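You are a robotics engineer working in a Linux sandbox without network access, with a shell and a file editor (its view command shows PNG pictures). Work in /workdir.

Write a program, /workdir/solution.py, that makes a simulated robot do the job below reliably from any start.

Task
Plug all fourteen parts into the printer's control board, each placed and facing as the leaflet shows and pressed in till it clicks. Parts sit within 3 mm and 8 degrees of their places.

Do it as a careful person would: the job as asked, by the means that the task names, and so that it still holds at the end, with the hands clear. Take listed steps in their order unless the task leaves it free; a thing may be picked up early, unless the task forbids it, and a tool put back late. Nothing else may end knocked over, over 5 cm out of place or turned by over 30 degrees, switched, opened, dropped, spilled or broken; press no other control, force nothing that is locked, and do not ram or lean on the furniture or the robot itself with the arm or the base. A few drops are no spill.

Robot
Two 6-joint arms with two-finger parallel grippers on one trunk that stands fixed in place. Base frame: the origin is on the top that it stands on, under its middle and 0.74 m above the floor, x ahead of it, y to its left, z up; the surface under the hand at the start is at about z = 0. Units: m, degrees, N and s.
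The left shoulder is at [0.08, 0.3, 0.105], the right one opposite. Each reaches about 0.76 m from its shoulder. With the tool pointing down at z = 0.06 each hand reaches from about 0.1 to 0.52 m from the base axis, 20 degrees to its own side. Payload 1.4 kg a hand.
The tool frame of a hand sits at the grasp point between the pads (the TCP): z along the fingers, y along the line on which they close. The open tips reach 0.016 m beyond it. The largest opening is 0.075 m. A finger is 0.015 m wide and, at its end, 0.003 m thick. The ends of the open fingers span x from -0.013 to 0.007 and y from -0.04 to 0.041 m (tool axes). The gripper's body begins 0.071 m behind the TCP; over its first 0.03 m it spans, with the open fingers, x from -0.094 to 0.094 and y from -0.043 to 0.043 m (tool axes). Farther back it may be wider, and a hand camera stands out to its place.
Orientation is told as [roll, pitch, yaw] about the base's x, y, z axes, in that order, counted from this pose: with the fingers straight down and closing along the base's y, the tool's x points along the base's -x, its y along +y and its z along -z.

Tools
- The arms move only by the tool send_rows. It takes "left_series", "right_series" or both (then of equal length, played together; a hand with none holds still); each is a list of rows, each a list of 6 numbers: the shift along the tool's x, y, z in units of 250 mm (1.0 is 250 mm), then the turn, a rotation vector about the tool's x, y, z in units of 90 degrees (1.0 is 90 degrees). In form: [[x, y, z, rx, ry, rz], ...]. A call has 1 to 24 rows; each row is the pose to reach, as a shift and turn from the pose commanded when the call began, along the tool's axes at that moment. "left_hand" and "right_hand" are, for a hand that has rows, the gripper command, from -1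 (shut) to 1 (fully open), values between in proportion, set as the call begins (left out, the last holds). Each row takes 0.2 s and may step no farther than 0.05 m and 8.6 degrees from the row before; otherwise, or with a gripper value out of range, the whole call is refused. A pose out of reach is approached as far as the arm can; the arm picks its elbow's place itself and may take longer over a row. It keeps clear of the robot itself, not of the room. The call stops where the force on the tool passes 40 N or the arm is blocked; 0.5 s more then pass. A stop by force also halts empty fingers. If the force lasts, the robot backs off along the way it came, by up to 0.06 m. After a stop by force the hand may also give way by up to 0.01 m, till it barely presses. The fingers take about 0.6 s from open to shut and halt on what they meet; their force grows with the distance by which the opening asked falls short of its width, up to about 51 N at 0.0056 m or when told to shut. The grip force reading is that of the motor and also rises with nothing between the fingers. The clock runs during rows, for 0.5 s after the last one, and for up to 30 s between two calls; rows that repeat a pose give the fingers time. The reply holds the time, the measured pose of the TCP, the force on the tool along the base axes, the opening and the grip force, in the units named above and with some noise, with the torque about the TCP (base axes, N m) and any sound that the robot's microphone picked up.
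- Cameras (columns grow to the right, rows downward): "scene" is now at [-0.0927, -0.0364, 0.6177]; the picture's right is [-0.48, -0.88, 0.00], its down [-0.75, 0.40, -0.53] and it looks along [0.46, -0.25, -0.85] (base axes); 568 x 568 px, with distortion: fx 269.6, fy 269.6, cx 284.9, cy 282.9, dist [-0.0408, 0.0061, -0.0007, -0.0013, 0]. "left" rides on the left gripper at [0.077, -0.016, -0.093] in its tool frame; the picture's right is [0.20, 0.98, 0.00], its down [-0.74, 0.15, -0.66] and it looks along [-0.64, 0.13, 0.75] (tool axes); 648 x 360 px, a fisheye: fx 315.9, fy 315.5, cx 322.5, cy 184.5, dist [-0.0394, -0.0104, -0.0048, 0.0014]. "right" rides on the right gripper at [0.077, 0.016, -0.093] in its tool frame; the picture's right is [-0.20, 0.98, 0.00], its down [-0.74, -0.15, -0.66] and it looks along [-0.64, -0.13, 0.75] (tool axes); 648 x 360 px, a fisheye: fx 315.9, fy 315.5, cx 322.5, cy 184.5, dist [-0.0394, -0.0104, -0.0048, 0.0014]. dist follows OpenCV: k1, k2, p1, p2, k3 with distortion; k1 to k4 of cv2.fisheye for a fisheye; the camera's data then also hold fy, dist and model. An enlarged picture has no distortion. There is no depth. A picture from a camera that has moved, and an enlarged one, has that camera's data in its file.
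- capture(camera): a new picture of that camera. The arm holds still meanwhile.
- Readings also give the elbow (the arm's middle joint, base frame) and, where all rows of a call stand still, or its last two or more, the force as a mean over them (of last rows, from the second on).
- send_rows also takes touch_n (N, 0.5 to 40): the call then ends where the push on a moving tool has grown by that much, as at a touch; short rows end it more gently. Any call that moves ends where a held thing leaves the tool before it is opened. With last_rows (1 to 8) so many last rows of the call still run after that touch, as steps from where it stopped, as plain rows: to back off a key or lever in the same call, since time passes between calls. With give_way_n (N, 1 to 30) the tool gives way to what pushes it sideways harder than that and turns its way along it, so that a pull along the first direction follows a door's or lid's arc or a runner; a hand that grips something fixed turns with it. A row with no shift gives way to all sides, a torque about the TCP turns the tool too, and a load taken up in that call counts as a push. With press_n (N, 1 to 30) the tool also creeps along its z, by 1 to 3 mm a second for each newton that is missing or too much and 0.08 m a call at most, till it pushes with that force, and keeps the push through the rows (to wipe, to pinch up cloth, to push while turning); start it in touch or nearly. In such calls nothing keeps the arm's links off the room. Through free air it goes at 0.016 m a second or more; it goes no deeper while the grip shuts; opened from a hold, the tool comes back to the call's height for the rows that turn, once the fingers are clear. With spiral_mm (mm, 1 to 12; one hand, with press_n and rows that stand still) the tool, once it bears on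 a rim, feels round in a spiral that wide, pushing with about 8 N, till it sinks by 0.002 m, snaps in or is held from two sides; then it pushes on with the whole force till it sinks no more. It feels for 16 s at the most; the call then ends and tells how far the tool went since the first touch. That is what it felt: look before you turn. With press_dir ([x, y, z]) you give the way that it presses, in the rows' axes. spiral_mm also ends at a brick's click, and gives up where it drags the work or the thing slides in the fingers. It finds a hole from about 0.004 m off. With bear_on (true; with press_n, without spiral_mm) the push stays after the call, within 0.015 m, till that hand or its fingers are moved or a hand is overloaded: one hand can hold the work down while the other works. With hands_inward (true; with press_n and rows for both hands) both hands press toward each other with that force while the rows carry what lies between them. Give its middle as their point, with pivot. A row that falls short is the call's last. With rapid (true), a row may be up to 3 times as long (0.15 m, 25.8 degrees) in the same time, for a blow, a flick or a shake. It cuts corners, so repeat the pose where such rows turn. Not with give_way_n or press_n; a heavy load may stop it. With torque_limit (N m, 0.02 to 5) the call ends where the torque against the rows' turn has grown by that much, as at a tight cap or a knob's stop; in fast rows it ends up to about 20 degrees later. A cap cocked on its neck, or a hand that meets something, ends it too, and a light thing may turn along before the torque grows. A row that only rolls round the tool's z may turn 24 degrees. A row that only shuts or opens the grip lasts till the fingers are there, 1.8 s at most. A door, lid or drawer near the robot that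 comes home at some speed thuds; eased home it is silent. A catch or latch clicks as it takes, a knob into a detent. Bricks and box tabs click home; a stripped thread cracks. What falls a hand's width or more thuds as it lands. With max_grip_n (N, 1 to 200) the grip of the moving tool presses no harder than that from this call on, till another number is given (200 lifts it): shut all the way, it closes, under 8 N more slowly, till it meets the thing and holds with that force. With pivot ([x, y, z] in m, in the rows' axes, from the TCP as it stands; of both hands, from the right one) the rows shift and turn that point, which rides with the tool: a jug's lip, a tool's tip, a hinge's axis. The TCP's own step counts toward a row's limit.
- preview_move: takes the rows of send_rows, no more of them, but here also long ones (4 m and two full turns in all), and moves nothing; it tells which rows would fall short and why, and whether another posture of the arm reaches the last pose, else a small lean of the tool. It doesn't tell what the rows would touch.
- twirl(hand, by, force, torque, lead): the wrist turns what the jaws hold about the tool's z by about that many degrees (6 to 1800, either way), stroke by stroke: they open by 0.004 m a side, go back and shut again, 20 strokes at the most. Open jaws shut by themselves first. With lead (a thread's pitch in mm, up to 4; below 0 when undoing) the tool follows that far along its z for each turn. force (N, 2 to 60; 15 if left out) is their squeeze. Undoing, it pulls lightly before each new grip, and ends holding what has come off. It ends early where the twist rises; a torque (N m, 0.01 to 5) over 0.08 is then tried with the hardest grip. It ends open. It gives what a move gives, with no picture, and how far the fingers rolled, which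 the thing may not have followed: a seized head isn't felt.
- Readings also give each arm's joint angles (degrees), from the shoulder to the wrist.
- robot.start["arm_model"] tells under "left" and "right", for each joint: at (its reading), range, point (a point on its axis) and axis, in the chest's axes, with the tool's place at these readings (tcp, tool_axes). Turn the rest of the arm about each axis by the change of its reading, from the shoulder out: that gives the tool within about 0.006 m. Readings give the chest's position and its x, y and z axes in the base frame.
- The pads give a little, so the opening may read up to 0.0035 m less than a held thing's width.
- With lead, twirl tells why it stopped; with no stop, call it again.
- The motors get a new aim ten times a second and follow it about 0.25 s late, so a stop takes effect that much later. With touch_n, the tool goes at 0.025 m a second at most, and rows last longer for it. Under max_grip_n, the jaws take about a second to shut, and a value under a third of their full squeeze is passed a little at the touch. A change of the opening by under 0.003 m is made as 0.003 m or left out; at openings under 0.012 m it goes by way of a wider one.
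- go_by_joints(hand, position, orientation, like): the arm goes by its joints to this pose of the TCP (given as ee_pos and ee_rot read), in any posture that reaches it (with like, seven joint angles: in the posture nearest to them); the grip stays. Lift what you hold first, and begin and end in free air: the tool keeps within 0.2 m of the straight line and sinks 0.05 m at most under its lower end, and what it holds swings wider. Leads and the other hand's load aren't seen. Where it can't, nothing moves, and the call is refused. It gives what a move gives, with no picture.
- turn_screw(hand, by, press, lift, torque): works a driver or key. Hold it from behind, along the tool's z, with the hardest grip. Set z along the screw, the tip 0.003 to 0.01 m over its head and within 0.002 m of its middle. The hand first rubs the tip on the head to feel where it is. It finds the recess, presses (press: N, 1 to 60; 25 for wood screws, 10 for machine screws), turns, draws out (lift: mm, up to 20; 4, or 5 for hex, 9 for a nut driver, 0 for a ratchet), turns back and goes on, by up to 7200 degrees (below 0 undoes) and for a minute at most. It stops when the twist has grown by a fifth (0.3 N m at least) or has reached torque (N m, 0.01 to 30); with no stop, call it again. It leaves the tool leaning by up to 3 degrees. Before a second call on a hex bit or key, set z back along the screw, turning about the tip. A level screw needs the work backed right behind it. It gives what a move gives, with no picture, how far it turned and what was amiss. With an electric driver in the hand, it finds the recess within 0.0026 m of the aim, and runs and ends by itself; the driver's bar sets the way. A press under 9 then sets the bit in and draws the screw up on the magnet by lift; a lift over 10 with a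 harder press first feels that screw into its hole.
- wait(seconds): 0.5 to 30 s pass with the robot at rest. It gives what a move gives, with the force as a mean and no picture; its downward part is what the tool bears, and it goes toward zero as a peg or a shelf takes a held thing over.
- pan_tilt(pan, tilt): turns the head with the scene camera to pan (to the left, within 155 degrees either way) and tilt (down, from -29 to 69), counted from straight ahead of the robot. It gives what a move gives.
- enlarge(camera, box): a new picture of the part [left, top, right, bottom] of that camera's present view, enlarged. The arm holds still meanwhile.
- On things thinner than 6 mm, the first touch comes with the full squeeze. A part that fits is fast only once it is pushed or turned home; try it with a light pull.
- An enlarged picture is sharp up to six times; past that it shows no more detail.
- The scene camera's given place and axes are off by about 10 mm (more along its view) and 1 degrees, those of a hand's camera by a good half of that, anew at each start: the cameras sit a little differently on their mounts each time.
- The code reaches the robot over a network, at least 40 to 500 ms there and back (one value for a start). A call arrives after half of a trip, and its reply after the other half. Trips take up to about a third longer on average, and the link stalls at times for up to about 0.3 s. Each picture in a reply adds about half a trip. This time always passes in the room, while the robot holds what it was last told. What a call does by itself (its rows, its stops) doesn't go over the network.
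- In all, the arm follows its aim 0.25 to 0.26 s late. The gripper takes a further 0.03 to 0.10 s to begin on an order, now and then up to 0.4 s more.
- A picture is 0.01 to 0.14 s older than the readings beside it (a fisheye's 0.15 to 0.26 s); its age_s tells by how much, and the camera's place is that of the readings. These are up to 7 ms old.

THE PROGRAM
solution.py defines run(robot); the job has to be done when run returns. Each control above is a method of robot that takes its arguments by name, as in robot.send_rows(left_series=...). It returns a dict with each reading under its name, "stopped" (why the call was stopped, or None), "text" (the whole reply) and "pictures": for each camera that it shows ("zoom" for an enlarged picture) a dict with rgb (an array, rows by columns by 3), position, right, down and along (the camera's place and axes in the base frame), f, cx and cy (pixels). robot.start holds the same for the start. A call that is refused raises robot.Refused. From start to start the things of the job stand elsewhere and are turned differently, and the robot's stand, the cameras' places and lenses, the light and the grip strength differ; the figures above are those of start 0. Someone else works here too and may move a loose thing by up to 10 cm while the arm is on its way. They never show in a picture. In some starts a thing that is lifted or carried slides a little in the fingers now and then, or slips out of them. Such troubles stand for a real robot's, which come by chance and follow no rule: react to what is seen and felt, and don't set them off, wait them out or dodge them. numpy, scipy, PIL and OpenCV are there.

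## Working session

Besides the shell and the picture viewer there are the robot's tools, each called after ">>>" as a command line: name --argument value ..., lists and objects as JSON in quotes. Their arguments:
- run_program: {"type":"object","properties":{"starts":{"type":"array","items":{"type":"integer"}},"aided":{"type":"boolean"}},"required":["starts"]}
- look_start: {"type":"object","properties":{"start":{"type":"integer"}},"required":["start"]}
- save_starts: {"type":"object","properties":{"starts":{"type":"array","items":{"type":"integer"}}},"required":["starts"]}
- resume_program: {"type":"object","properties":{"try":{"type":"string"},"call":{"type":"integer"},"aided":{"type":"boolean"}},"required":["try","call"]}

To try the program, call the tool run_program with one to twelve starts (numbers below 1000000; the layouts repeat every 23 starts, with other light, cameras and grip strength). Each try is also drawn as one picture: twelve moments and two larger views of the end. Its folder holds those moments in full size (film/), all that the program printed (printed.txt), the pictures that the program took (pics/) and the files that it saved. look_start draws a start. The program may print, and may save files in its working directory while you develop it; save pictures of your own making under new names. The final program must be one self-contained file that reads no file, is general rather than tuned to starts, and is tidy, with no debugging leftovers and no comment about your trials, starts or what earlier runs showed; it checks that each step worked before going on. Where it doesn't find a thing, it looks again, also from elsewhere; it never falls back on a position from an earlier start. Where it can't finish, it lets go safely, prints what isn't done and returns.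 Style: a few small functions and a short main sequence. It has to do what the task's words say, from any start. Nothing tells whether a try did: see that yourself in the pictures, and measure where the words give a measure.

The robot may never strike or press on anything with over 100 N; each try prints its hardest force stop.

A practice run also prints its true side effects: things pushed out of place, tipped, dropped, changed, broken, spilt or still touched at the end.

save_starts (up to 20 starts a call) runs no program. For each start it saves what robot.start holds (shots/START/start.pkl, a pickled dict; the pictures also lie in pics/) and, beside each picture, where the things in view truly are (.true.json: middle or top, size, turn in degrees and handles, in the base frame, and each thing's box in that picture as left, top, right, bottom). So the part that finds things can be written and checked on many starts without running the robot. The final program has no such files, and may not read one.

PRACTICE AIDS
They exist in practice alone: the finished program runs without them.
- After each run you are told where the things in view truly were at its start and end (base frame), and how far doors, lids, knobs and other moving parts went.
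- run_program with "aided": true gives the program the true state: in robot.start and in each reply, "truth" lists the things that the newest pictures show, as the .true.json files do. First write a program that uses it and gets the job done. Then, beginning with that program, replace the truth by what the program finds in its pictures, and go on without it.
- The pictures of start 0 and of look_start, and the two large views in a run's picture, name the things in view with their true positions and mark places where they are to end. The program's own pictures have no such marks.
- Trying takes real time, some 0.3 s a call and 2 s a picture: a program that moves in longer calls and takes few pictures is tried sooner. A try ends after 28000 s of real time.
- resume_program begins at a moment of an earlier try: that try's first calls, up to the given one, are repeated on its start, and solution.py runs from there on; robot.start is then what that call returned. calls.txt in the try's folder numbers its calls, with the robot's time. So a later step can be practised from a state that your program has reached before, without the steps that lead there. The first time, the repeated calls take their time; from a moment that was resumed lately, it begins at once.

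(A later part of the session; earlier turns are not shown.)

```bash
cd /workdir && ls -la . src dev && wc -l src/*.py && cat src/a_geometry.py
```

```text
.:
total 116
drwxr-xr-x  9 agent agent  4096 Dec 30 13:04 .
drwxr-xr-x 22 root  root   4096 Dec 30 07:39 ..
drwxr-xr-x  2 agent agent  4096 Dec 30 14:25 __pycache__
drwxr-xr-x  2 agent agent  4096 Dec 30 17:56 dev
drwxr-xr-x  2 agent agent  4096 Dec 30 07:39 pics
drwxr-xr-x 24 agent agent  4096 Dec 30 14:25 runs
drwxr-xr-x 22 agent agent  4096 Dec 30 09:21 shots
-rw-r--r--  1 agent agent 77098 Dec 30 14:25 solution.py
drwxr-xr-x  2 agent agent  4096 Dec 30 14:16 src
drwxr-xr-x  3 agent agent  4096 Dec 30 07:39 start0

dev:
total 76724
drwxr-xr-x 2 agent agent     4096 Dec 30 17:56 .
drwxr-xr-x 9 agent agent     4096 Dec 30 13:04 ..
-rw-r--r-- 1 agent agent      386 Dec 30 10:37 a4.py
-rw-r--r-- 1 agent agent     1531 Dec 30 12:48 a5.py
-rw-r--r-- 1 agent agent      787 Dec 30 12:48 a6.py
-rw-r--r-- 1 agent agent     4864 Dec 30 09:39 base.py
-rw-r--r-- 1 agent agent     5313 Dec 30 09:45 board.pkl
-rwxr-xr-x 1 agent agent      119 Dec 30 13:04 build.sh
-rw-r--r-- 1 agent agent    34362 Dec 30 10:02 c008.pkl
-rw-r--r-- 1 agent agent    15489 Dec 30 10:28 c008b.pkl
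-rw-r--r-- 1 agent agent     1006 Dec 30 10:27 col1.py
-rw-r--r-- 1 agent agent     1158 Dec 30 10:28 col2.py
-rw-r--r-- 1 agent agent     1571 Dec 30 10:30 col3.py
-rw-r--r-- 1 agent agent  7349533 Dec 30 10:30 cols.pkl
-rw-r--r-- 1 agent agent     1454 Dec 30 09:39 e1.py
-rw-r--r-- 1 agent agent     2596 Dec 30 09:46 e2.py
-rw-r--r-- 1 agent agent     1408 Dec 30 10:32 e3.py
-rw-r--r-- 1 agent agent      902 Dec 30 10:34 e4.py
-rw-r--r-- 1 agent agent     1512 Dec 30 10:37 e5.py
-rw-r--r-- 1 agent agent     1646 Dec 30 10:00 fing0.py
-rw-r--r-- 1 agent agent     1675 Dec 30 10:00 fing1.py
-rw-r--r-- 1 agent agent     1150 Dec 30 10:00 finger.pkl
-rw-r--r-- 1 agent agent     2167 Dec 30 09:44 fitboard.py
-rw-r--r-- 1 agent agent     2942 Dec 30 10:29 fitparts.py
-rw-r--r-- 1 agent agent     4538 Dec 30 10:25 fitworld.py
-rw-r--r-- 1 agent agent     8328 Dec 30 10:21 geo.py
-rw-r--r-- 1 agent agent     8766 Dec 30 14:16 hooks.py
-rw-r--r-- 1 agent agent      702 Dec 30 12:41 hooks0.py
-rw-r--r-- 1 agent agent      941 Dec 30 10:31 k1.py
-rw-r--r-- 1 agent agent      492 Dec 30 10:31 k2.py
-rw-r--r-- 1 agent agent     2039 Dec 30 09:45 kerr.py
-rw-r--r-- 1 agent agent     1759 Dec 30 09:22 kin.py
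-rw-r--r-- 1 agent agent      902 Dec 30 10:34 kin2.py
-rw-r--r-- 1 agent agent     1644 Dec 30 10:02 kmodel.py
-rw-r--r-- 1 agent agent      817 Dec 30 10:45 lib.py
-rw-r--r-- 1 agent agent     2771 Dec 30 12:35 mock.py
-rw-r--r-- 1 agent agent      658 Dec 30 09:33 mont.py
-rw-r--r-- 1 agent agent     2433 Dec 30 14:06 p1.py
-rw-r--r-- 1 agent agent     1028 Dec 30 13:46 p2.py
-rw-r--r-- 1 agent agent      608 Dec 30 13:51 p3.py
-rw-r--r-- 1 agent agent      739 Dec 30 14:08 p4.py
-rw-r--r-- 1 agent agent 70608426 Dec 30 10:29 parts.pkl
-rw-r--r-- 1 agent agent     2813 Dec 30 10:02 parts0.py
-rw-r--r-- 1 agent agent      667 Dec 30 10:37 pl.py
-rw-r--r-- 1 agent agent     1110 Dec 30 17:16 pr.py
-rw-r--r-- 1 agent agent     1284 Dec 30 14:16 runlog.py
-rw-r--r-- 1 agent agent     1269 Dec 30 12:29 s1.py
-rw-r--r-- 1 agent agent     3994 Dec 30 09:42 sfm.pkl
-rw-r--r-- 1 agent agent     3419 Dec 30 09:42 sfm.py
-rw-r--r-- 1 agent agent     3962 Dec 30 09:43 sfm2.pkl
-rw-r--r-- 1 agent agent     1463 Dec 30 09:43 sfm2.py
-rw-r--r-- 1 agent agent      378 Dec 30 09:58 show.py
-rw-r--r-- 1 agent agent     1191 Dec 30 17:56 st1.py
-rw-r--r-- 1 agent agent      237 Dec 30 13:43 sub.py
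-rw-r--r-- 1 agent agent     9194 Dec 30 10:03 t1.pkl
-rw-r--r-- 1 agent agent      907 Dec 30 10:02 t1.py
-rw-r--r-- 1 agent agent     1065 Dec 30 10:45 t2.py
-rw-r--r-- 1 agent agent      591 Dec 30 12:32 t3.py
-rwxr-xr-x 1 agent agent      270 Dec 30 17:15 tr.sh
-rw-r--r-- 1 agent agent      297 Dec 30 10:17 v1.py
-rw-r--r-- 1 agent agent      371 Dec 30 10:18 v2.py
-rw-r--r-- 1 agent agent      386 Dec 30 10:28 v3.py
-rw-r--r-- 1 agent agent     7431 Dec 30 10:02 vis.py
-rw-r--r-- 1 agent agent      363 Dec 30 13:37 w1.py
-rw-r--r-- 1 agent agent     1414 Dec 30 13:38 w2.py
-rw-r--r-- 1 agent agent      878 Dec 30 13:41 w3.py
-rw-r--r-- 1 agent agent      929 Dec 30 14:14 w4.py
-rw-r--r-- 1 agent agent     1235 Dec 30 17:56 w5.py
-rw-r--r-- 1 agent agent    70230 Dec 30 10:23 world.pkl
-rw-r--r-- 1 agent agent     3393 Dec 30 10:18 world0.py
-rw-r--r-- 1 agent agent    65994 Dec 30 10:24 world1.pkl
-rw-r--r-- 1 agent agent    70156 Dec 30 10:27 world2.pkl
-rw-r--r-- 1 agent agent     4964 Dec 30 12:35 x1.py
-rw-r--r-- 1 agent agent     3002 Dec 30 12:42 x2.py
-rw-r--r-- 1 agent agent     1125 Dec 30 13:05 x3.py
-rw-r--r-- 1 agent agent      182 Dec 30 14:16 x4.py

src:
total 92
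drwxr-xr-x 2 agent agent  4096 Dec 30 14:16 .
drwxr-xr-x 9 agent agent  4096 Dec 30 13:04 ..
-rw-r--r-- 1 agent agent 14126 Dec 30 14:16 a_geometry.py
-rw-r--r-- 1 agent agent 13589 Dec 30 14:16 b_vision.py
-rw-r--r-- 1 agent agent  3300 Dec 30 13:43 c_room.py
-rw-r--r-- 1 agent agent 10685 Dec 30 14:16 d_arm.py
-rw-r--r-- 1 agent agent 10483 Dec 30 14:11 e_plan.py
-rw-r--r-- 1 agent agent  8978 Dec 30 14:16 f_look.py
-rw-r--r-- 1 agent agent  5555 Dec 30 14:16 g_job.py
-rw-r--r-- 1 agent agent  1616 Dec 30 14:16 h_main.py
  305 src/a_geometry.py
  254 src/b_vision.py
   61 src/c_room.py
  219 src/d_arm.py
  177 src/e_plan.py
  185 src/f_look.py
  125 src/g_job.py
   47 src/h_main.py
 1373 total
"""Plug the fourteen parts into the printer's control board.

Lengths are in mm. The world frame lies on the table under the middle of the board's case,
with x away from the robot. A part's frame lies under its middle, with its front toward -y.
"""
from collections import Counter, namedtuple
from contextlib import suppress
from functools import cache
from itertools import product

import cv2
import numpy as np
from scipy.optimize import least_squares
from scipy.spatial import ConvexHull


# ---------------------------------------------------------------- geometry

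SIGNS = np.array(list(product((-1, 1), repeat=3)))
CORNERS = list(product((-1, 1), repeat=2))
UP = np.array([0, 0, 1.0])
DOWN = np.diag([-1.0, 1.0, -1.0])
DEGREE = np.radians(1)
UNITS = np.repeat([1, DEGREE], 3)
norm = np.linalg.norm


def unit(v):
    return v / (norm(v, axis=-1, keepdims=True) + 1e-12)


def pose(R=np.eye(3), p=(0, 0, 0)):
    T = np.eye(4)
    T[:3, :3], T[:3, 3] = R, p
    return T


def shift(p):
    return pose(p=p)


def inv(T):
    return pose(T[:3, :3].T, -T[:3, :3].T @ T[:3, 3])


def place(T, points):
    return points @ T[:3, :3].T + T[:3, 3]


def turn(vector):
    return cv2.Rodrigues(np.array(vector, float))[0]


def spin(axis, degrees):
    return turn(np.eye(3)[axis] * np.radians(degrees))


def turn_of(T):
    return cv2.Rodrigues(np.array(T[:3, :3]))[0].ravel()


def angle(A, B):
    return np.degrees(np.arccos(np.clip(((A[:3, :3] * B[:3, :3]).sum() - 1) / 2, -1, 1)))


def nudge(x, about=np.zeros(3)):
    """The pose that turns by x[3:] about a point and shifts by x[:3]."""
    R = turn(x[3:])
    return pose(R, about - R @ about + x[:3])


def offset(T, about=np.zeros(3)):
    """The inverse of nudge."""
    return np.r_[place(T, about) - about, turn_of(T)]


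def facing(z):
    x = unit(np.cross([0, 1, 0] if abs(unit(z)[1]) < 0.95 else [1, 0, 0], z))
    return np.stack([x, np.cross(unit(z), x), unit(z)], 1)


def grid(*axes):
    return np.stack(np.meshgrid(*axes, indexing="ij"), -1).reshape(-1, len(axes)).astype(float)


# ---------------------------------------------------------------- colours

# The streak that each colour makes in (log red/green, log blue/green), and its width.
HUES = dict(
    mat=((-0.26, 0.21), (-0.33, 0.28), 0.035), grey=((0, 0.01), (-0.01, -0.05), 0.05),
    pcb=((-0.22, -0.11), (-0.55, -0.3), 0.045), green=((-0.45, -0.35), (-0.95, -0.72), 0.05),
    blue=((-0.3, 0.48), (-0.7, 0.95), 0.12), purple=((0.2, 0.5), (0.6, 1.1), 0.13),
    yellow=((0.08, -0.38), (0.3, -1.9), 0.08), orange=((0.45, -0.15), (0.8, -1.15), 0.1),
    red=((0.75, 0.02), (1.5, 0.2), 0.11), pink=((0.6, 0.24), (1.05, 0.42), 0.07),
    teal=((-0.5, 0.05), (-1.6, 0.03), 0.07))
COLOURS = list(HUES) + ["black", "white", "steel", "gold", "air"]
CODE = {name: k for k, name in enumerate(COLOURS)}


def chroma(rgb):
    logs = np.log(rgb + 6)
    return np.stack([logs[..., 0] - logs[..., 1], logs[..., 2] - logs[..., 1]], -1)


@cache
def colour_table():
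    cells = grid(np.arange(-2, 2, 0.025), np.arange(-2, 2, 0.025), np.arange(1, 17) ** 2)
    ab, top = cells[:, :2] + 0.0125, cells[:, 2]
    odds = []
    for first, last, width in HUES.values():
        along = np.subtract(last, first)
        near = first + np.clip((ab - first) @ along / (along @ along), 0, 1)[:, None] * along
        var = width ** 2 + (2 / (top + 6)) ** 2
        odds.append((1 + ((ab - near) ** 2).sum(1) / var / 5) ** -3.5 / var ** 0.5 / (var ** 0.5 + norm(along) / 4))
    p = dict(zip(HUES, odds / np.sum(odds, 0)))
    grey, dark = p["grey"], np.clip((40 - top) / 20, 0, 1)
    p.update(black=np.maximum(dark, grey * np.clip((160 - top) / 60, 0, 1)), grey=np.maximum(grey, dark),
             white=grey * np.clip((top - 25) / 40, 0, 1), steel=np.maximum(grey, 0.25),
             gold=np.maximum(p["yellow"], 0.4 * np.maximum(grey, dark)),
             air=np.maximum(dark, p["mat"] + p["pcb"] + grey))
    return np.stack([p[name] for name in COLOURS], -1).astype(np.float32).reshape(160, 160, 16, -1)


def likeness(rgb):
    """How well, from 0 to 1, each pixel goes with each of COLOURS."""
    ab = np.clip(chroma(rgb) * 40 + 80, 0, 159).astype(int)
    level = np.clip(np.sqrt(rgb.max(-1)) - 0.5, 0, 15).astype(int)
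    return colour_table()[ab[..., 0], ab[..., 1], level]


def white_balance(rgb):
    """The gains that make the room, which is mostly grey, neutral."""
    pixels = cv2.GaussianBlur(rgb.astype(np.float32), (0, 0), 1.5).reshape(-1, 3)
    ab = chroma(pixels[(pixels.max(1) > 50) & (pixels.max(1) < 245)])
    grey = np.array([0.03, -0.06])
    for reach in (0.2, 0.2, 0.12, 0.08, 0.05):
        grey = np.median(ab[norm(ab - grey, axis=1) < reach], 0)
    return np.exp([-grey[0], 0, -grey[1]]).astype(np.float32)


# ---------------------------------------------------------------- shapes

class Shape:
    """Coloured convex solids, with points along their edges."""

    def __init__(self, solids, step=1.0):
        planes, points, along = [], [], []
        for _, v in solids:
            faces = ConvexHull(v).equations
            faces = faces[np.unique(faces.round(5) + 0.0, axis=0, return_index=True)[1]]
            planes.append(faces)
            on = (abs(v @ faces[:, :3].T + faces[:, 3]) < 1e-4).astype(int)
            for i, j in zip(*np.nonzero(np.triu(on @ on.T >= 2, 1))):
                length = norm(v[j] - v[i])
                n = round(length / (step if length < 100 else 2 * step))
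                points += [v[i] + (v[j] - v[i]) * (k + 0.5) / n for k in range(n)]
                along += [(v[j] - v[i]) / length] * n
        most = np.arange(max(map(len, planes)))
        self.planes = np.array([p[most % len(p)] for p in planes], np.float32)
        self.points, self.along = np.array(points), np.array(along)
        self.colour = np.array([CODE[c] for c, _ in solids] + [CODE["air"]])
        self.corners = [v for _, v in solids]
        self.bounds = np.array([(v.min(0), v.max(0)) for v in self.corners])
        self.size = self.bounds[:, 1].max(0) - self.bounds[:, 0].min(0)
        self.centre = self.bounds[:, 0].min(0) + self.size / 2
        self.radius = norm(self.size) / 2

    def cast(self, eye, rays):
        """The colour, distance and normal of what each ray meets first."""
        middle = self.bounds.mean(1) - eye
        ball = (np.diff(self.bounds, axis=1)[:, 0] ** 2).sum(1) / 4
        r, k = np.nonzero((middle ** 2).sum(1) - (rays @ middle.T) ** 2 < ball)
        slope = np.einsum("ijk,ik->ij", self.planes[k, :, :3], rays[r].astype(np.float32)) + 1e-12
        t = -(self.planes[..., :3] @ eye.astype(np.float32) + self.planes[..., 3])[k] / slope
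        entry = np.where(slope < 0, t, -np.inf)
        near = entry.max(1)
        hit = np.nonzero((near > 0) & (near <= np.where(slope > 0, t, np.inf).min(1)))[0]
        hit = hit[np.argsort(-near[hit])]
        solid, far, normal = np.full(len(rays), -1), np.full(len(rays), np.inf), np.zeros((len(rays), 3))
        solid[r[hit]], far[r[hit]] = k[hit], near[hit]
        normal[r[hit]] = self.planes[k[hit], entry[hit].argmax(1), :3]
        return self.colour[solid], far, normal


def block(colour, x, y, z0, z1, sx, sy, bevel=0):
    half = np.array([sx, sy, z1 - z0]) / 2
    insets = bevel * (1 - np.eye(3)) if bevel else [0]
    return colour, np.vstack([SIGNS * (half - inset) for inset in insets]) + (x, y, (z0 + z1) / 2)


def rounded(colour, x, y, z0, z1, sx, sy, r):
    return colour, np.array([(x + a * (sx / 2 - r + r * np.cos(t)), y + b * (sy / 2 - r + r * np.sin(t)), z)
                             for a, b in CORNERS for t in np.radians([0, 30, 60, 90]) for z in (z0, z1)])


def disc(colour, x, y, z0, z1, r, n=12):
    return colour, np.array([(x + r * np.cos(t), y + r * np.sin(t), z)
                             for t in np.arange(n) * 2 * np.pi / n for z in (z0, z1)])


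def wall(colour, x, y, z0, z1, axis, inner, length):
    """A socket's wall with its lead-in; inner is the signed place of its inner face."""
    profile = [(0, z0), (2.4, z0), (2.4, z1), (1.2, z1), (0, z1 - 2)]
    v = np.array([(inner + np.sign(inner) * a, b, z) for a, z in profile for b in (-length / 2, length / 2)])
    return colour, v[:, [axis, 1 - axis, 2]] + (x, y, 0)


def socket(colour, x, y, z0, z1, sx, sy, front=None):
    a, b = sx / 2 + 0.5, sy / 2 + 0.5
    return [wall(front or colour, x, y, z0, z1, 0, -a, 2 * b + 4.8), wall(colour, x, y, z0, z1, 0, a, 2 * b + 4.8),
            wall(colour, x, y, z0, z1, 1, -b, 2 * a), wall(colour, x, y, z0, z1, 1, b, 2 * a),
            block("grey", x, y, z0, z0 + 0.3, 2 * a, 2 * b)]


class Kind(Shape):
    """A kind of part: its own colour, its symmetry, how deep it plugs in, its shape and what the fingers feel."""

    def __init__(self, name, mark, folds, depth, solids, body=None):
        super().__init__(solids)
        self.body = np.array(body or self.bounds)
        self.name, self.mark, self.depth = name, CODE[mark], depth
        self.turns = np.array([pose(spin(2, 360 * k / folds)) for k in range(folds)])
        self.flips = [nudge(np.r_[0, 0, 0, axis * np.pi], self.bounds[0].mean(0)) for axis in np.eye(4)[:, 1:]]
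        self.colours = np.unique(self.colour[:-1])


def fuse(colour):
    return Kind(colour + " fuse", colour, 2, 7, [
        block(colour, 0, 0, 6.4, 17, 18.6, 4.9, 0.6), block(colour, 0, 0, 16.4, 18.9, 19.2, 5.5, 0.6),
        *[block("steel", x, 0, 0, 6.4, 5.3, 0.7) for x in (-4.7, 4.7)]])


DRIVER = Kind("stepper driver", "blue", 1, 6, [
    block("purple", 0, 0, 8.5, 10.1, 14.8, 20.3), block("yellow", 0, -8.65, 8.5, 12.5, 14.8, 3.1, 0.3),
    block("blue", 0, 1.1, 10.1, 13.1, 13.8, 13.7),
    *[block("blue", 3.1 * k, 1.1, 12.8, 24, 1.1, 13.7) for k in range(-2, 3)],
    *[block("black", x, 0, 6, 8.5, 2.2, 20.3) for x in (-6.35, 6.35)],
    *[block("gold", x, 2.54 * (k - 3.5), 0, 6, 0.7, 0.7) for x in (-6.35, 6.35) for k in range(8)]])
RELAY = Kind("heater relay", "orange", 2, 7, [
    block("orange", 0, 0, 5.8, 30.2, 16, 23.2, 1), block("black", 0, 0, 4.8, 7, 16, 23, 0.3),
    *[block("gold", 4.9 * a, 7 * b, 0, 4.8, 0.6, 4.9) for a, b in CORNERS]])
FUSES = [fuse(colour) for colour in ("red", "blue", "yellow")]
FAN = Kind("board fan", "black", 4, 5.5, [
    rounded("black", 0, 0, 0, 10, 40, 40, 3), disc("white", 0, 0, 5, 10.2, 6.5, 16)])
TERMINAL = Kind("terminal block", "green", 1, 7, [
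    block("green", 0, 0, 0, 18, 22, 14, 1),
    *[disc("steel", 5.15 * (k - 1.5), 0, 17, 18.6, 2, 8) for k in range(4)],
    *[block("black", 5.15 * (k - 1.5), -7, 9, 14.6, 3.8, 0.3) for k in range(4)]])
CARD = Kind("wireless card", "teal", 1, 7, [
    block("black", 0, 0, 0, 8, 24, 5.8, 0.4), block("teal", 0, 0, 8, 34, 24, 1.6),
    block("steel", 0, -1.7, 10.5, 24.5, 16, 2.2, 0.5)], [[(-12, -3, 0), (12, 3, 34)]])
STICK = Kind("firmware stick", "pink", 2, 10, [
    rounded("pink", 0, 0, 12, 42, 18, 9, 3), block("steel", 0, 0, 0, 12, 12, 4.5)])

MAT, PCB = 8, 23.5
# The leaflet's steps in their order: the part, and its place on the board.
STEPS = [(kind, pose(spin(2, -90), (x, y, PCB + z))) for kind, x, y, z in [
    *[(DRIVER, 42, 76 - 30 * k, 0) for k in range(5)], (RELAY, 42, -81, 0),
    *[(kind, -3, 78 - 36 * k, 0) for k, kind in enumerate(FUSES)], (FAN, -3, -56, 9.4),
    (TERMINAL, -47, 72, 0), (TERMINAL, -47, 26, 0), (CARD, -47, -22, 0), (STICK, -47, -72, 0)]]
KINDS = {kind for kind, _ in STEPS}
# The floors of the holders that keep the thin parts upright.
SLOTS = [(15, 170 + 45 * k, 9.9) for k in range(3)]
STOCK = [(kind, pose(spin(2, -90), at)) for kind, at in
         [(CARD, (10, -170, 9.9)), (STICK, (-45, -170, 9.9)), (FAN, (10, -255, 15))]]
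HOLDERS = {CARD: [(10, -170, 9.9)], STICK: [*SLOTS, (-45, -170, 9.9)], **{kind: SLOTS for kind in FUSES}}


def bench_solids():
    """The mat with the case, the empty board, the foam strip and the holders."""
    solids = [rounded("mat", 40, 0, 6.5, MAT, 279.6, 659.6, 11), block("pcb", 0, 0, PCB - 1.6, PCB, 136, 200),
              block("grey", 0, 0, MAT, 11, 147, 211), block("grey", 75.3, 219, MAT, 13, 40, 180),
              block("grey", -3, -56, PCB, PCB + 1.7, 19.3, 19.3)]
    for s in (-1, 1):
        solids += [block("grey", 74.5 * s, 0, MAT, PCB + 3, 3.2, 204),
                   block("grey", 0, 106.5 * s, MAT, PCB + 3, 140, 3.2)]
    plugs = {DRIVER: ("black", 20.3, 15), RELAY: ("black", 23, 16), TERMINAL: ("green", 14, 22),
             CARD: ("black", 5.8, 24), STICK: ("steel", 4.5, 12),
             **{kind: (COLOURS[kind.mark], 5.4, 19) for kind in FUSES}}
    for kind, seat in STEPS:
        if kind is not FAN:
            colour, sx, sy = plugs[kind]
            solids += socket(colour, *seat[:2, 3], PCB, PCB + kind.depth, sx, sy, "yellow" if kind is DRIVER else None)
    solids += [disc("steel", 63, 61 - 30 * k, PCB, PCB + 5.4, 3.1) for k in range(5)]
    for a, b in CORNERS:
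        solids += [block("white", -3 + 17.9 * a, -56 + 17.9 * b, PCB, PCB + 9.4, 9.8, 9.8),
                   wall("white", -3, -56 + 17.4 * b, PCB + 9.4, PCB + 14.9, 0, 20.5 * a, 10.9),
                   wall("white", -3 + 17.4 * a, -56, PCB + 9.4, PCB + 14.9, 1, 20.5 * b, 10.9)]
    for x, y, top, sx, sy in [*[(15, 170 + 45 * k, 17, 5.6, 19.4) for k in range(3)],
                              (10, -170, 16.5, 6.2, 24.2), (-45, -170, 19.3, 4.7, 12.2)]:
        solids += socket("white", x, y, 9.6, top, sx, sy) + [block("white", x, y, MAT, 9.6, sx + 15.8, sy + 15.8)]
    return solids + [block("white", 10 + x, -255, MAT, 15, 5, 30) for x in (-12, 12)]


BENCH = Shape(bench_solids(), 3)
# A finger's sections: z, near x, far x, the set-back of its inner face, its thickness.
FINGER = np.array([(15.7, 5.3, -5.6, 0, 2.8), (4.1, 5.3, -15.9, 0, 5), (-11.5, 5.8, -29, 0.8, 7.7),
                   (-35.3, 6.4, -50.1, 2.3, 17.5), (-55.6, 9.3, -71.7, 3.8, 24)])


@cache
def fingers(opening):
    rings = [[[(x, side * (opening / 2 + y), z) for x in (near, far) for y in (inner, outer)]
              for z, near, far, inner, outer in FINGER] for side in (-1, 1)]
    return Shape([("black", np.vstack(ring[k:k + 2])) for ring in rings for k in range(4)], 1.5)
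```

```bash
cd /workdir && cat src/b_vision.py
```

```text
# ---------------------------------------------------------------- pictures

class Picture:
    """A picture, its camera's pose in the world, and the known shapes that it may show."""

    def __init__(self, data, gains, camera=None, things=()):
        self.rgb = cv2.GaussianBlur(data["rgb"].astype(np.float32), (0, 0), 0.7) * gains
        self.size = np.array(self.rgb.shape[1::-1])
        self.f = np.array([data["f"], data.get("fy", data["f"])])
        self.middle = np.array([data["cx"], data["cy"]])
        self.dist, self.fisheye = data.get("dist"), data.get("model") == "fisheye"
        u, _, vt = np.linalg.svd(np.array([data["right"], data["down"], data["along"]]).T)
        self.told = pose(u @ vt, np.array(data["position"]) * 1000)
        self.camera, self.things = self.told if camera is None else camera, list(things)

    def project(self, points, camera=None):
        X = place(inv(self.camera if camera is None else camera), points)
        xy, k = X[..., :2], self.dist
        if self.fisheye:
            t = np.arctan2(norm(xy, axis=-1, keepdims=True), X[..., 2:])
            xy = unit(xy) * t * np.polyval([*k[3::-1], 1], np.minimum(t * t, 1.7))
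        else:
            xy = xy / np.maximum(X[..., 2:], 1e-3)
            if k is not None:
                r2 = np.minimum((xy * xy).sum(-1, keepdims=True), 4)
                xy = xy * (1 + r2 * (k[0] + r2 * k[1]) + 2 * (xy @ [k[3], k[2]])[..., None]) + r2 * [k[3], k[2]]
        return xy * self.f + self.middle

    def holds(self, uv):
        """Which pixels lie in the picture, and in a fisheye's bright circle."""
        inside = ((uv > 2) & (uv < self.size - 3)).all(-1)
        return inside & (norm((uv - self.middle) / self.f, axis=-1) < 0.95) if self.fisheye else inside

    def read(self, uv):
        flat = uv.reshape(-1, uv.shape[-2], 2).astype(np.float32)
        rgb = cv2.remap(self.rgb, flat, None, cv2.INTER_LINEAR, borderMode=cv2.BORDER_REPLICATE)
        return rgb.reshape(uv.shape[:-1] + (3,))

    def behind(self, points):
        """The known colour along the ray through each point, and the distance of what can hide a part."""
        eye = self.camera[:3, 3]
        rays, colour = unit(points - eye), np.full(len(points), CODE["grey"])
        depth, cover = np.full((2, len(points)), np.inf)
        for shape, T in self.things:
            c, far, _ = shape.cast(place(inv(T), eye), rays @ T[:3, :3])
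            colour, depth = np.where(far < depth, c, colour), np.minimum(far, depth)
            cover = np.where(np.isin(c, (CODE["mat"], CODE["pcb"])), cover, np.minimum(far, cover))
        return colour, cover

    def box(self, centre, radius):
        """The square of the picture that holds a ball."""
        half = np.clip(radius * self.f[0] / norm(centre - self.camera[:3, 3]), 50, self.size.min() / 2)
        middle = np.clip(self.project(centre), half, self.size - half)
        return [round(v) for v in (*middle - half, *middle + half)]


def outline(picture, shape, T):
    """The shape's edge points that show, with the way across each edge and the colours to both sides."""
    eye = place(inv(T), picture.camera[:3, 3])
    k = np.nonzero(picture.holds(picture.project(place(T, shape.points))))[0]
    ray = shape.points[k] - eye
    across, far = unit(np.cross(shape.along[k], ray)), norm(ray, axis=1)
    (ca, da, na), (cb, db, nb) = (shape.cast(eye, unit(ray + s * across)) for s in (0.15, -0.15))
    ok = (abs(np.minimum(da, db) - far) < 0.9) & ((ca != cb) | ((na * nb).sum(1) < 0.8))
    k, across, far, ca, cb = k[ok], across[ok], far[ok], ca[ok], cb[ok]
    for s in (-0.4, 0.4):
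        ok = picture.behind(place(T, shape.points[k] + s * across))[1] > far - 0.5
        k, across, far, ca, cb = k[ok], across[ok], far[ok], ca[ok], cb[ok]
    return k, across, ca, cb


def edge_terms(picture, shape, T, edges, reach):
    """Look up to reach mm across each edge for it: the normal equations of the pose, and the share found."""
    k, across, ca, cb = edges
    pins = (ca == CODE["gold"]) | (cb == CODE["gold"])
    pixel = norm(place(T, shape.centre) - picture.camera[:3, 3]) / picture.f[0]
    use = (ca != cb) & ~pins if reach > 0.7 or pixel > 0.4 else np.ones(len(k), bool)
    if use.sum() < 5:
        return np.zeros((6, 6)), np.zeros(6), 0
    P, across, along, ca, cb = shape.points[k[use]], across[use], shape.along[k[use]], ca[use], cb[use]
    uv = picture.project(place(T, P))
    G = np.stack([picture.project(place(T, P + e)) - uv for e in np.eye(3) / 100], -1) * 100
    t = unit((G @ along[..., None])[..., 0])
    n = t[:, ::-1] * [1, -1]
    scale = ((G @ across[..., None])[..., 0] * n).sum(1)
    n, scale = n * np.sign(scale)[:, None], abs(scale) + 1e-6
    span = np.maximum(reach * scale, 1.8)[:, None]
    step = np.maximum(span / 10, 0.7)
    at = np.arange(-13, 14) * step
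    line = sum(picture.read((uv + t * step * s)[:, None] + n[:, None] * at[..., None]) for s in (-1, 0, 1)) / 3
    jump = norm(line[:, 3:-1] - line[:, 1:-3], axis=2) / (line[:, 3:-1] + line[:, 1:-3] + 40).mean(2)
    like, rows, at = likeness(line), np.arange(len(P)), at[:, 3:-3]
    a, b = like[rows, :, ca], like[rows, :, cb]
    a, b = np.where((ca == CODE["air"])[:, None], np.maximum(a, 1 - b), a), np.where(
        (cb == CODE["air"])[:, None], np.maximum(b, 1 - a), b)
    fits = (np.maximum(a[:, 5:-1], a[:, 6:]) + 0.03) * (np.maximum(b[:, 1:-5], b[:, :-6]) + 0.03)
    peaks = (jump[:, 1:-1] >= jump[:, 2:]) & (jump[:, 1:-1] > jump[:, :-2]) & (abs(at) <= span + 0.1)
    score = np.sqrt(jump[:, 1:-1]) * peaks * fits * np.exp(-1.4 * (at / span) ** 2)
    j = score.argmax(1)
    g0, g1, g2 = jump[rows, j], jump[rows, j + 1], jump[rows, j + 2]
    found = np.minimum(g1 / 0.15, 1) * np.minimum(fits[rows, j] * 2, 1) * (score[rows, j] > 0)
    miss = (at[rows, j] + step[:, 0] * np.clip((g0 - g2) / np.minimum(g0 - 2 * g1 + g2, -1e-6), -1, 1) / 2) / scale
    found /= 1 + (miss / np.maximum(0.5 / scale, 0.3 * reach)) ** 2
    J = np.einsum("ij,ijk->ik", n, G) / scale[:, None]
    J = np.hstack([J, np.cross(P - shape.centre, J)])
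    w = found / np.maximum(0.4 + reach / 2, 1.5 / scale) ** 2
    return J.T @ (J * w[:, None]), J.T @ (w * miss), found.mean()


def fit(pictures, shape, T, reaches, doubt=(4, 30)):
    """Fit a pose to the edges; doubt is that of T, in mm and degrees. Returns pose, information and match."""
    start, prior = T, np.diag((np.repeat(doubt, 6 // len(doubt)) * UNITS) ** -2.0)
    for reach in reaches:
        edges = [outline(p, shape, T) for p in pictures]
        for _ in range(3):
            A, b, match = map(sum, zip(*[edge_terms(p, shape, T, e, reach) for p, e in zip(pictures, edges)]))
            pull = prior @ offset(inv(T) @ start, shape.centre)
            T = T @ nudge(1.2 * np.linalg.solve(A + 2 * prior, b + pull), shape.centre)
    return T, A, match / len(pictures)


def evidence(picture, kind, centre, n, cell):
    """On a grid that faces the camera: how much more each pixel goes with the part than with what lies behind."""
    axes = facing(centre - picture.camera[:3, 3])
    side = (np.arange(n) - (n - 1) / 2) * cell
    points = centre + grid(side, side)[:, ::-1] @ axes[:, :2].T
    uv = picture.project(points)
    like = likeness(picture.read(uv.reshape(n, n, 2))).reshape(n * n, -1)
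    colour, cover = picture.behind(points)
    other = np.maximum(like[np.arange(n * n), colour], 0.3 * like[:, -1])
    odds = np.log(like[:, kind.colours] + 0.03) - np.log(other[:, None] + 0.06)
    return axes, points, odds * picture.holds(uv)[:, None], cover


def rate(pictures, kind, T):
    """The evidence for the part at this pose and the area that shows of it, in mm2 a picture."""
    total, cell = np.zeros(2), kind.radius / 32
    for picture in pictures:
        _, points, odds, cover = evidence(picture, kind, place(T, kind.centre), 66, cell)
        eye = picture.camera[:3, 3]
        colour, far, _ = kind.cast(place(inv(T), eye), unit(points - eye) @ T[:3, :3])
        shows = (colour[:, None] == kind.colours) & (far < cover + 0.5)[:, None]
        total += (odds * shows).sum(), shows.sum()
    return total * cell ** 2 / len(pictures)


CELLS = 24


@cache
def templates(kind):
    """The part's colours as seen from all round."""
    k = np.arange(300) + 0.5
    z, a = 1 - k / 150, k * np.pi * (3 - 5 ** 0.5)
    views = np.array([facing(d) for d in np.stack([np.cos(a) * np.sqrt(1 - z * z), np.sin(a) * np.sqrt(1 - z * z), z], 1)])
    side = (np.arange(2 * CELLS) - CELLS + 0.5) * kind.radius / CELLS
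    rays = unit(grid([200], side, side)[:, ::-1])
    masks = [kind.cast(kind.centre - 200 * view[:, 2], rays @ view.T)[0][:, None] == kind.colours for view in views]
    return views, np.reshape(masks, (300, CELLS, 2, CELLS, 2, -1)).mean((2, 4), np.float32).reshape(300, -1)


def guesses(picture, kind, centre, within, count):
    """The poses near a point whose templates go best with the picture."""
    views, masks = templates(kind)
    cell = 2 * kind.radius / CELLS
    slack = int(np.ceil(within / cell))
    n = CELLS + 2 * slack
    wide = int(n * 1.42) + 2
    axes, _, odds, cover = evidence(picture, kind, centre, 2 * wide, cell / 2)
    odds *= (cover > norm(centre - picture.camera[:3, 3]) - 5)[:, None]
    odds = odds.reshape(wide, 2, wide, 2, -1).mean((1, 3), np.float32)
    cells = grid(range(n), range(n))[:, ::-1].reshape(n, n, 2) - (n - 1) / 2
    scores = []
    for roll in range(0, 360, 10):
        uv = (cells @ spin(2, roll)[:2, :2].T + (wide - 1) / 2).astype(np.float32)
        windows = np.lib.stride_tricks.sliding_window_view(cv2.remap(odds, uv, None, 1), (CELLS, CELLS), (0, 1))
        scores.append(windows.transpose(0, 1, 3, 4, 2).reshape(-1, masks.shape[1]) @ masks.T)
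    scores, poses = np.array(scores), []
    for k in np.argsort(-scores.max(1).ravel())[:1500]:
        roll, view = divmod(k, len(views))
        rolled = axes @ spin(2, 10 * roll)
        R = rolled @ views[view].T
        if all(angle(R, T @ y) > 30 for T in poses for y in kind.turns):
            down, right = divmod(scores[roll, :, view].argmax(), 2 * slack + 1)
            poses.append(pose(R, centre + rolled[:, :2] @ [right - slack, down - slack] * cell - R @ kind.centre))
            if len(poses) == count:
                break
    return poses


def best_poses(pictures, kind, poses):
    """Fit each pose; the results as (evidence, area, pose), the best first."""
    rough = [fit(pictures, kind, T, (2.5, 1.5))[0] for T in poses]
    rough.sort(key=lambda T: -rate(pictures, kind, T)[0])
    fine = [fit(pictures, kind, T, (1.2, 0.6, 0.4))[0] for T in rough[:4]]
    return sorted([(*rate(pictures, kind, T), T) for T in fine], key=lambda result: -result[0])


def rate_flips(picture, kind, T):
    """The evidence for the part at about this pose, and turned end for end about each of its axes."""
    T = fit([picture], kind, T, (1.2, 0.6, 0.4))[0]
    return np.array([rate([picture], kind, T @ flip)[0] for flip in kind.flips])


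def slide_bench(picture, steps):
    """Correct the camera's pose by sliding and turning the mat's and the board's colours over the picture."""
    points = grid(np.arange(-125, 210, 14), np.arange(-355, 360, 14), [MAT])
    points[(abs(points[:, :2]) < (76, 108)).all(1), 2] = PCB
    colour = BENCH.cast(np.array([0, 0, 3000.0]), unit(points - (0, 0, 3000)))[0]
    mat, board = np.where(colour == CODE["mat"], 1, -1), np.where(colour == CODE["pcb"], 2, -1)
    like = cv2.GaussianBlur(likeness(picture.rgb)[..., [CODE["mat"], CODE["pcb"]]], (0, 0), 2)

    def score(camera):
        uv = picture.project(points, camera)
        ok = picture.holds(uv)
        seen = like[uv[ok, 1].astype(int), uv[ok, 0].astype(int)]
        return seen[:, 0] @ mat[ok] + seen[:, 1] @ board[ok]

    for step in steps:
        moves = grid(*[np.arange(-3, 4)] * 2, np.arange(-2, 3)) * step
        picture.camera = max((pose(spin(2, a / max(5, step / 2)), (x, y, 0)) @ picture.camera for x, y, a in moves), key=score)


def register(pictures, reaches, doubt):
    """Correct the pose of the pictures' camera by the bench's edges. Returns information and match."""
    T, information, match = fit(pictures, BENCH, np.eye(4), reaches, doubt)
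    for picture in pictures:
        picture.camera = inv(T) @ picture.camera
    return information, match


def spot(picture, kind, points):
    """The parts of a kind that show near these points, 2 mm apart on a level: their (evidence, area, pose)."""
    uv = picture.project(points)
    marked = (likeness(picture.read(uv))[..., kind.mark] > 0.5) & picture.holds(uv)
    if marked.any():
        known = picture.behind(points[marked])[0]
        marked[marked] = known == CODE["mat"] if kind is FAN else known != kind.mark
    width, found = int(kind.radius * 0.6) | 1, []
    amount = cv2.GaussianBlur(marked.astype(np.float32), (0, 0), width / 3)
    while amount.max() > (0.5 if kind is FAN else 0.15) and len(found) < 9:
        centre = points[np.unravel_index(amount.argmax(), amount.shape)]
        amount[norm(points - centre, axis=-1) < kind.radius * 1.2] = 0
        found.append(best_poses([picture], kind, guesses(picture, kind, centre, 9, 2))[0])
    return found


def crossing(pictures, points):
    """The point nearest to the rays from each picture's camera through its point."""
    rays = [unit(point - picture.camera[:3, 3]) for picture, point in zip(pictures, points)]
    across = [np.eye(3) * 1.005 - np.outer(ray, ray) for ray in rays]
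    return np.linalg.solve(sum(across), sum(A @ point for A, point in zip(across, points)))
```

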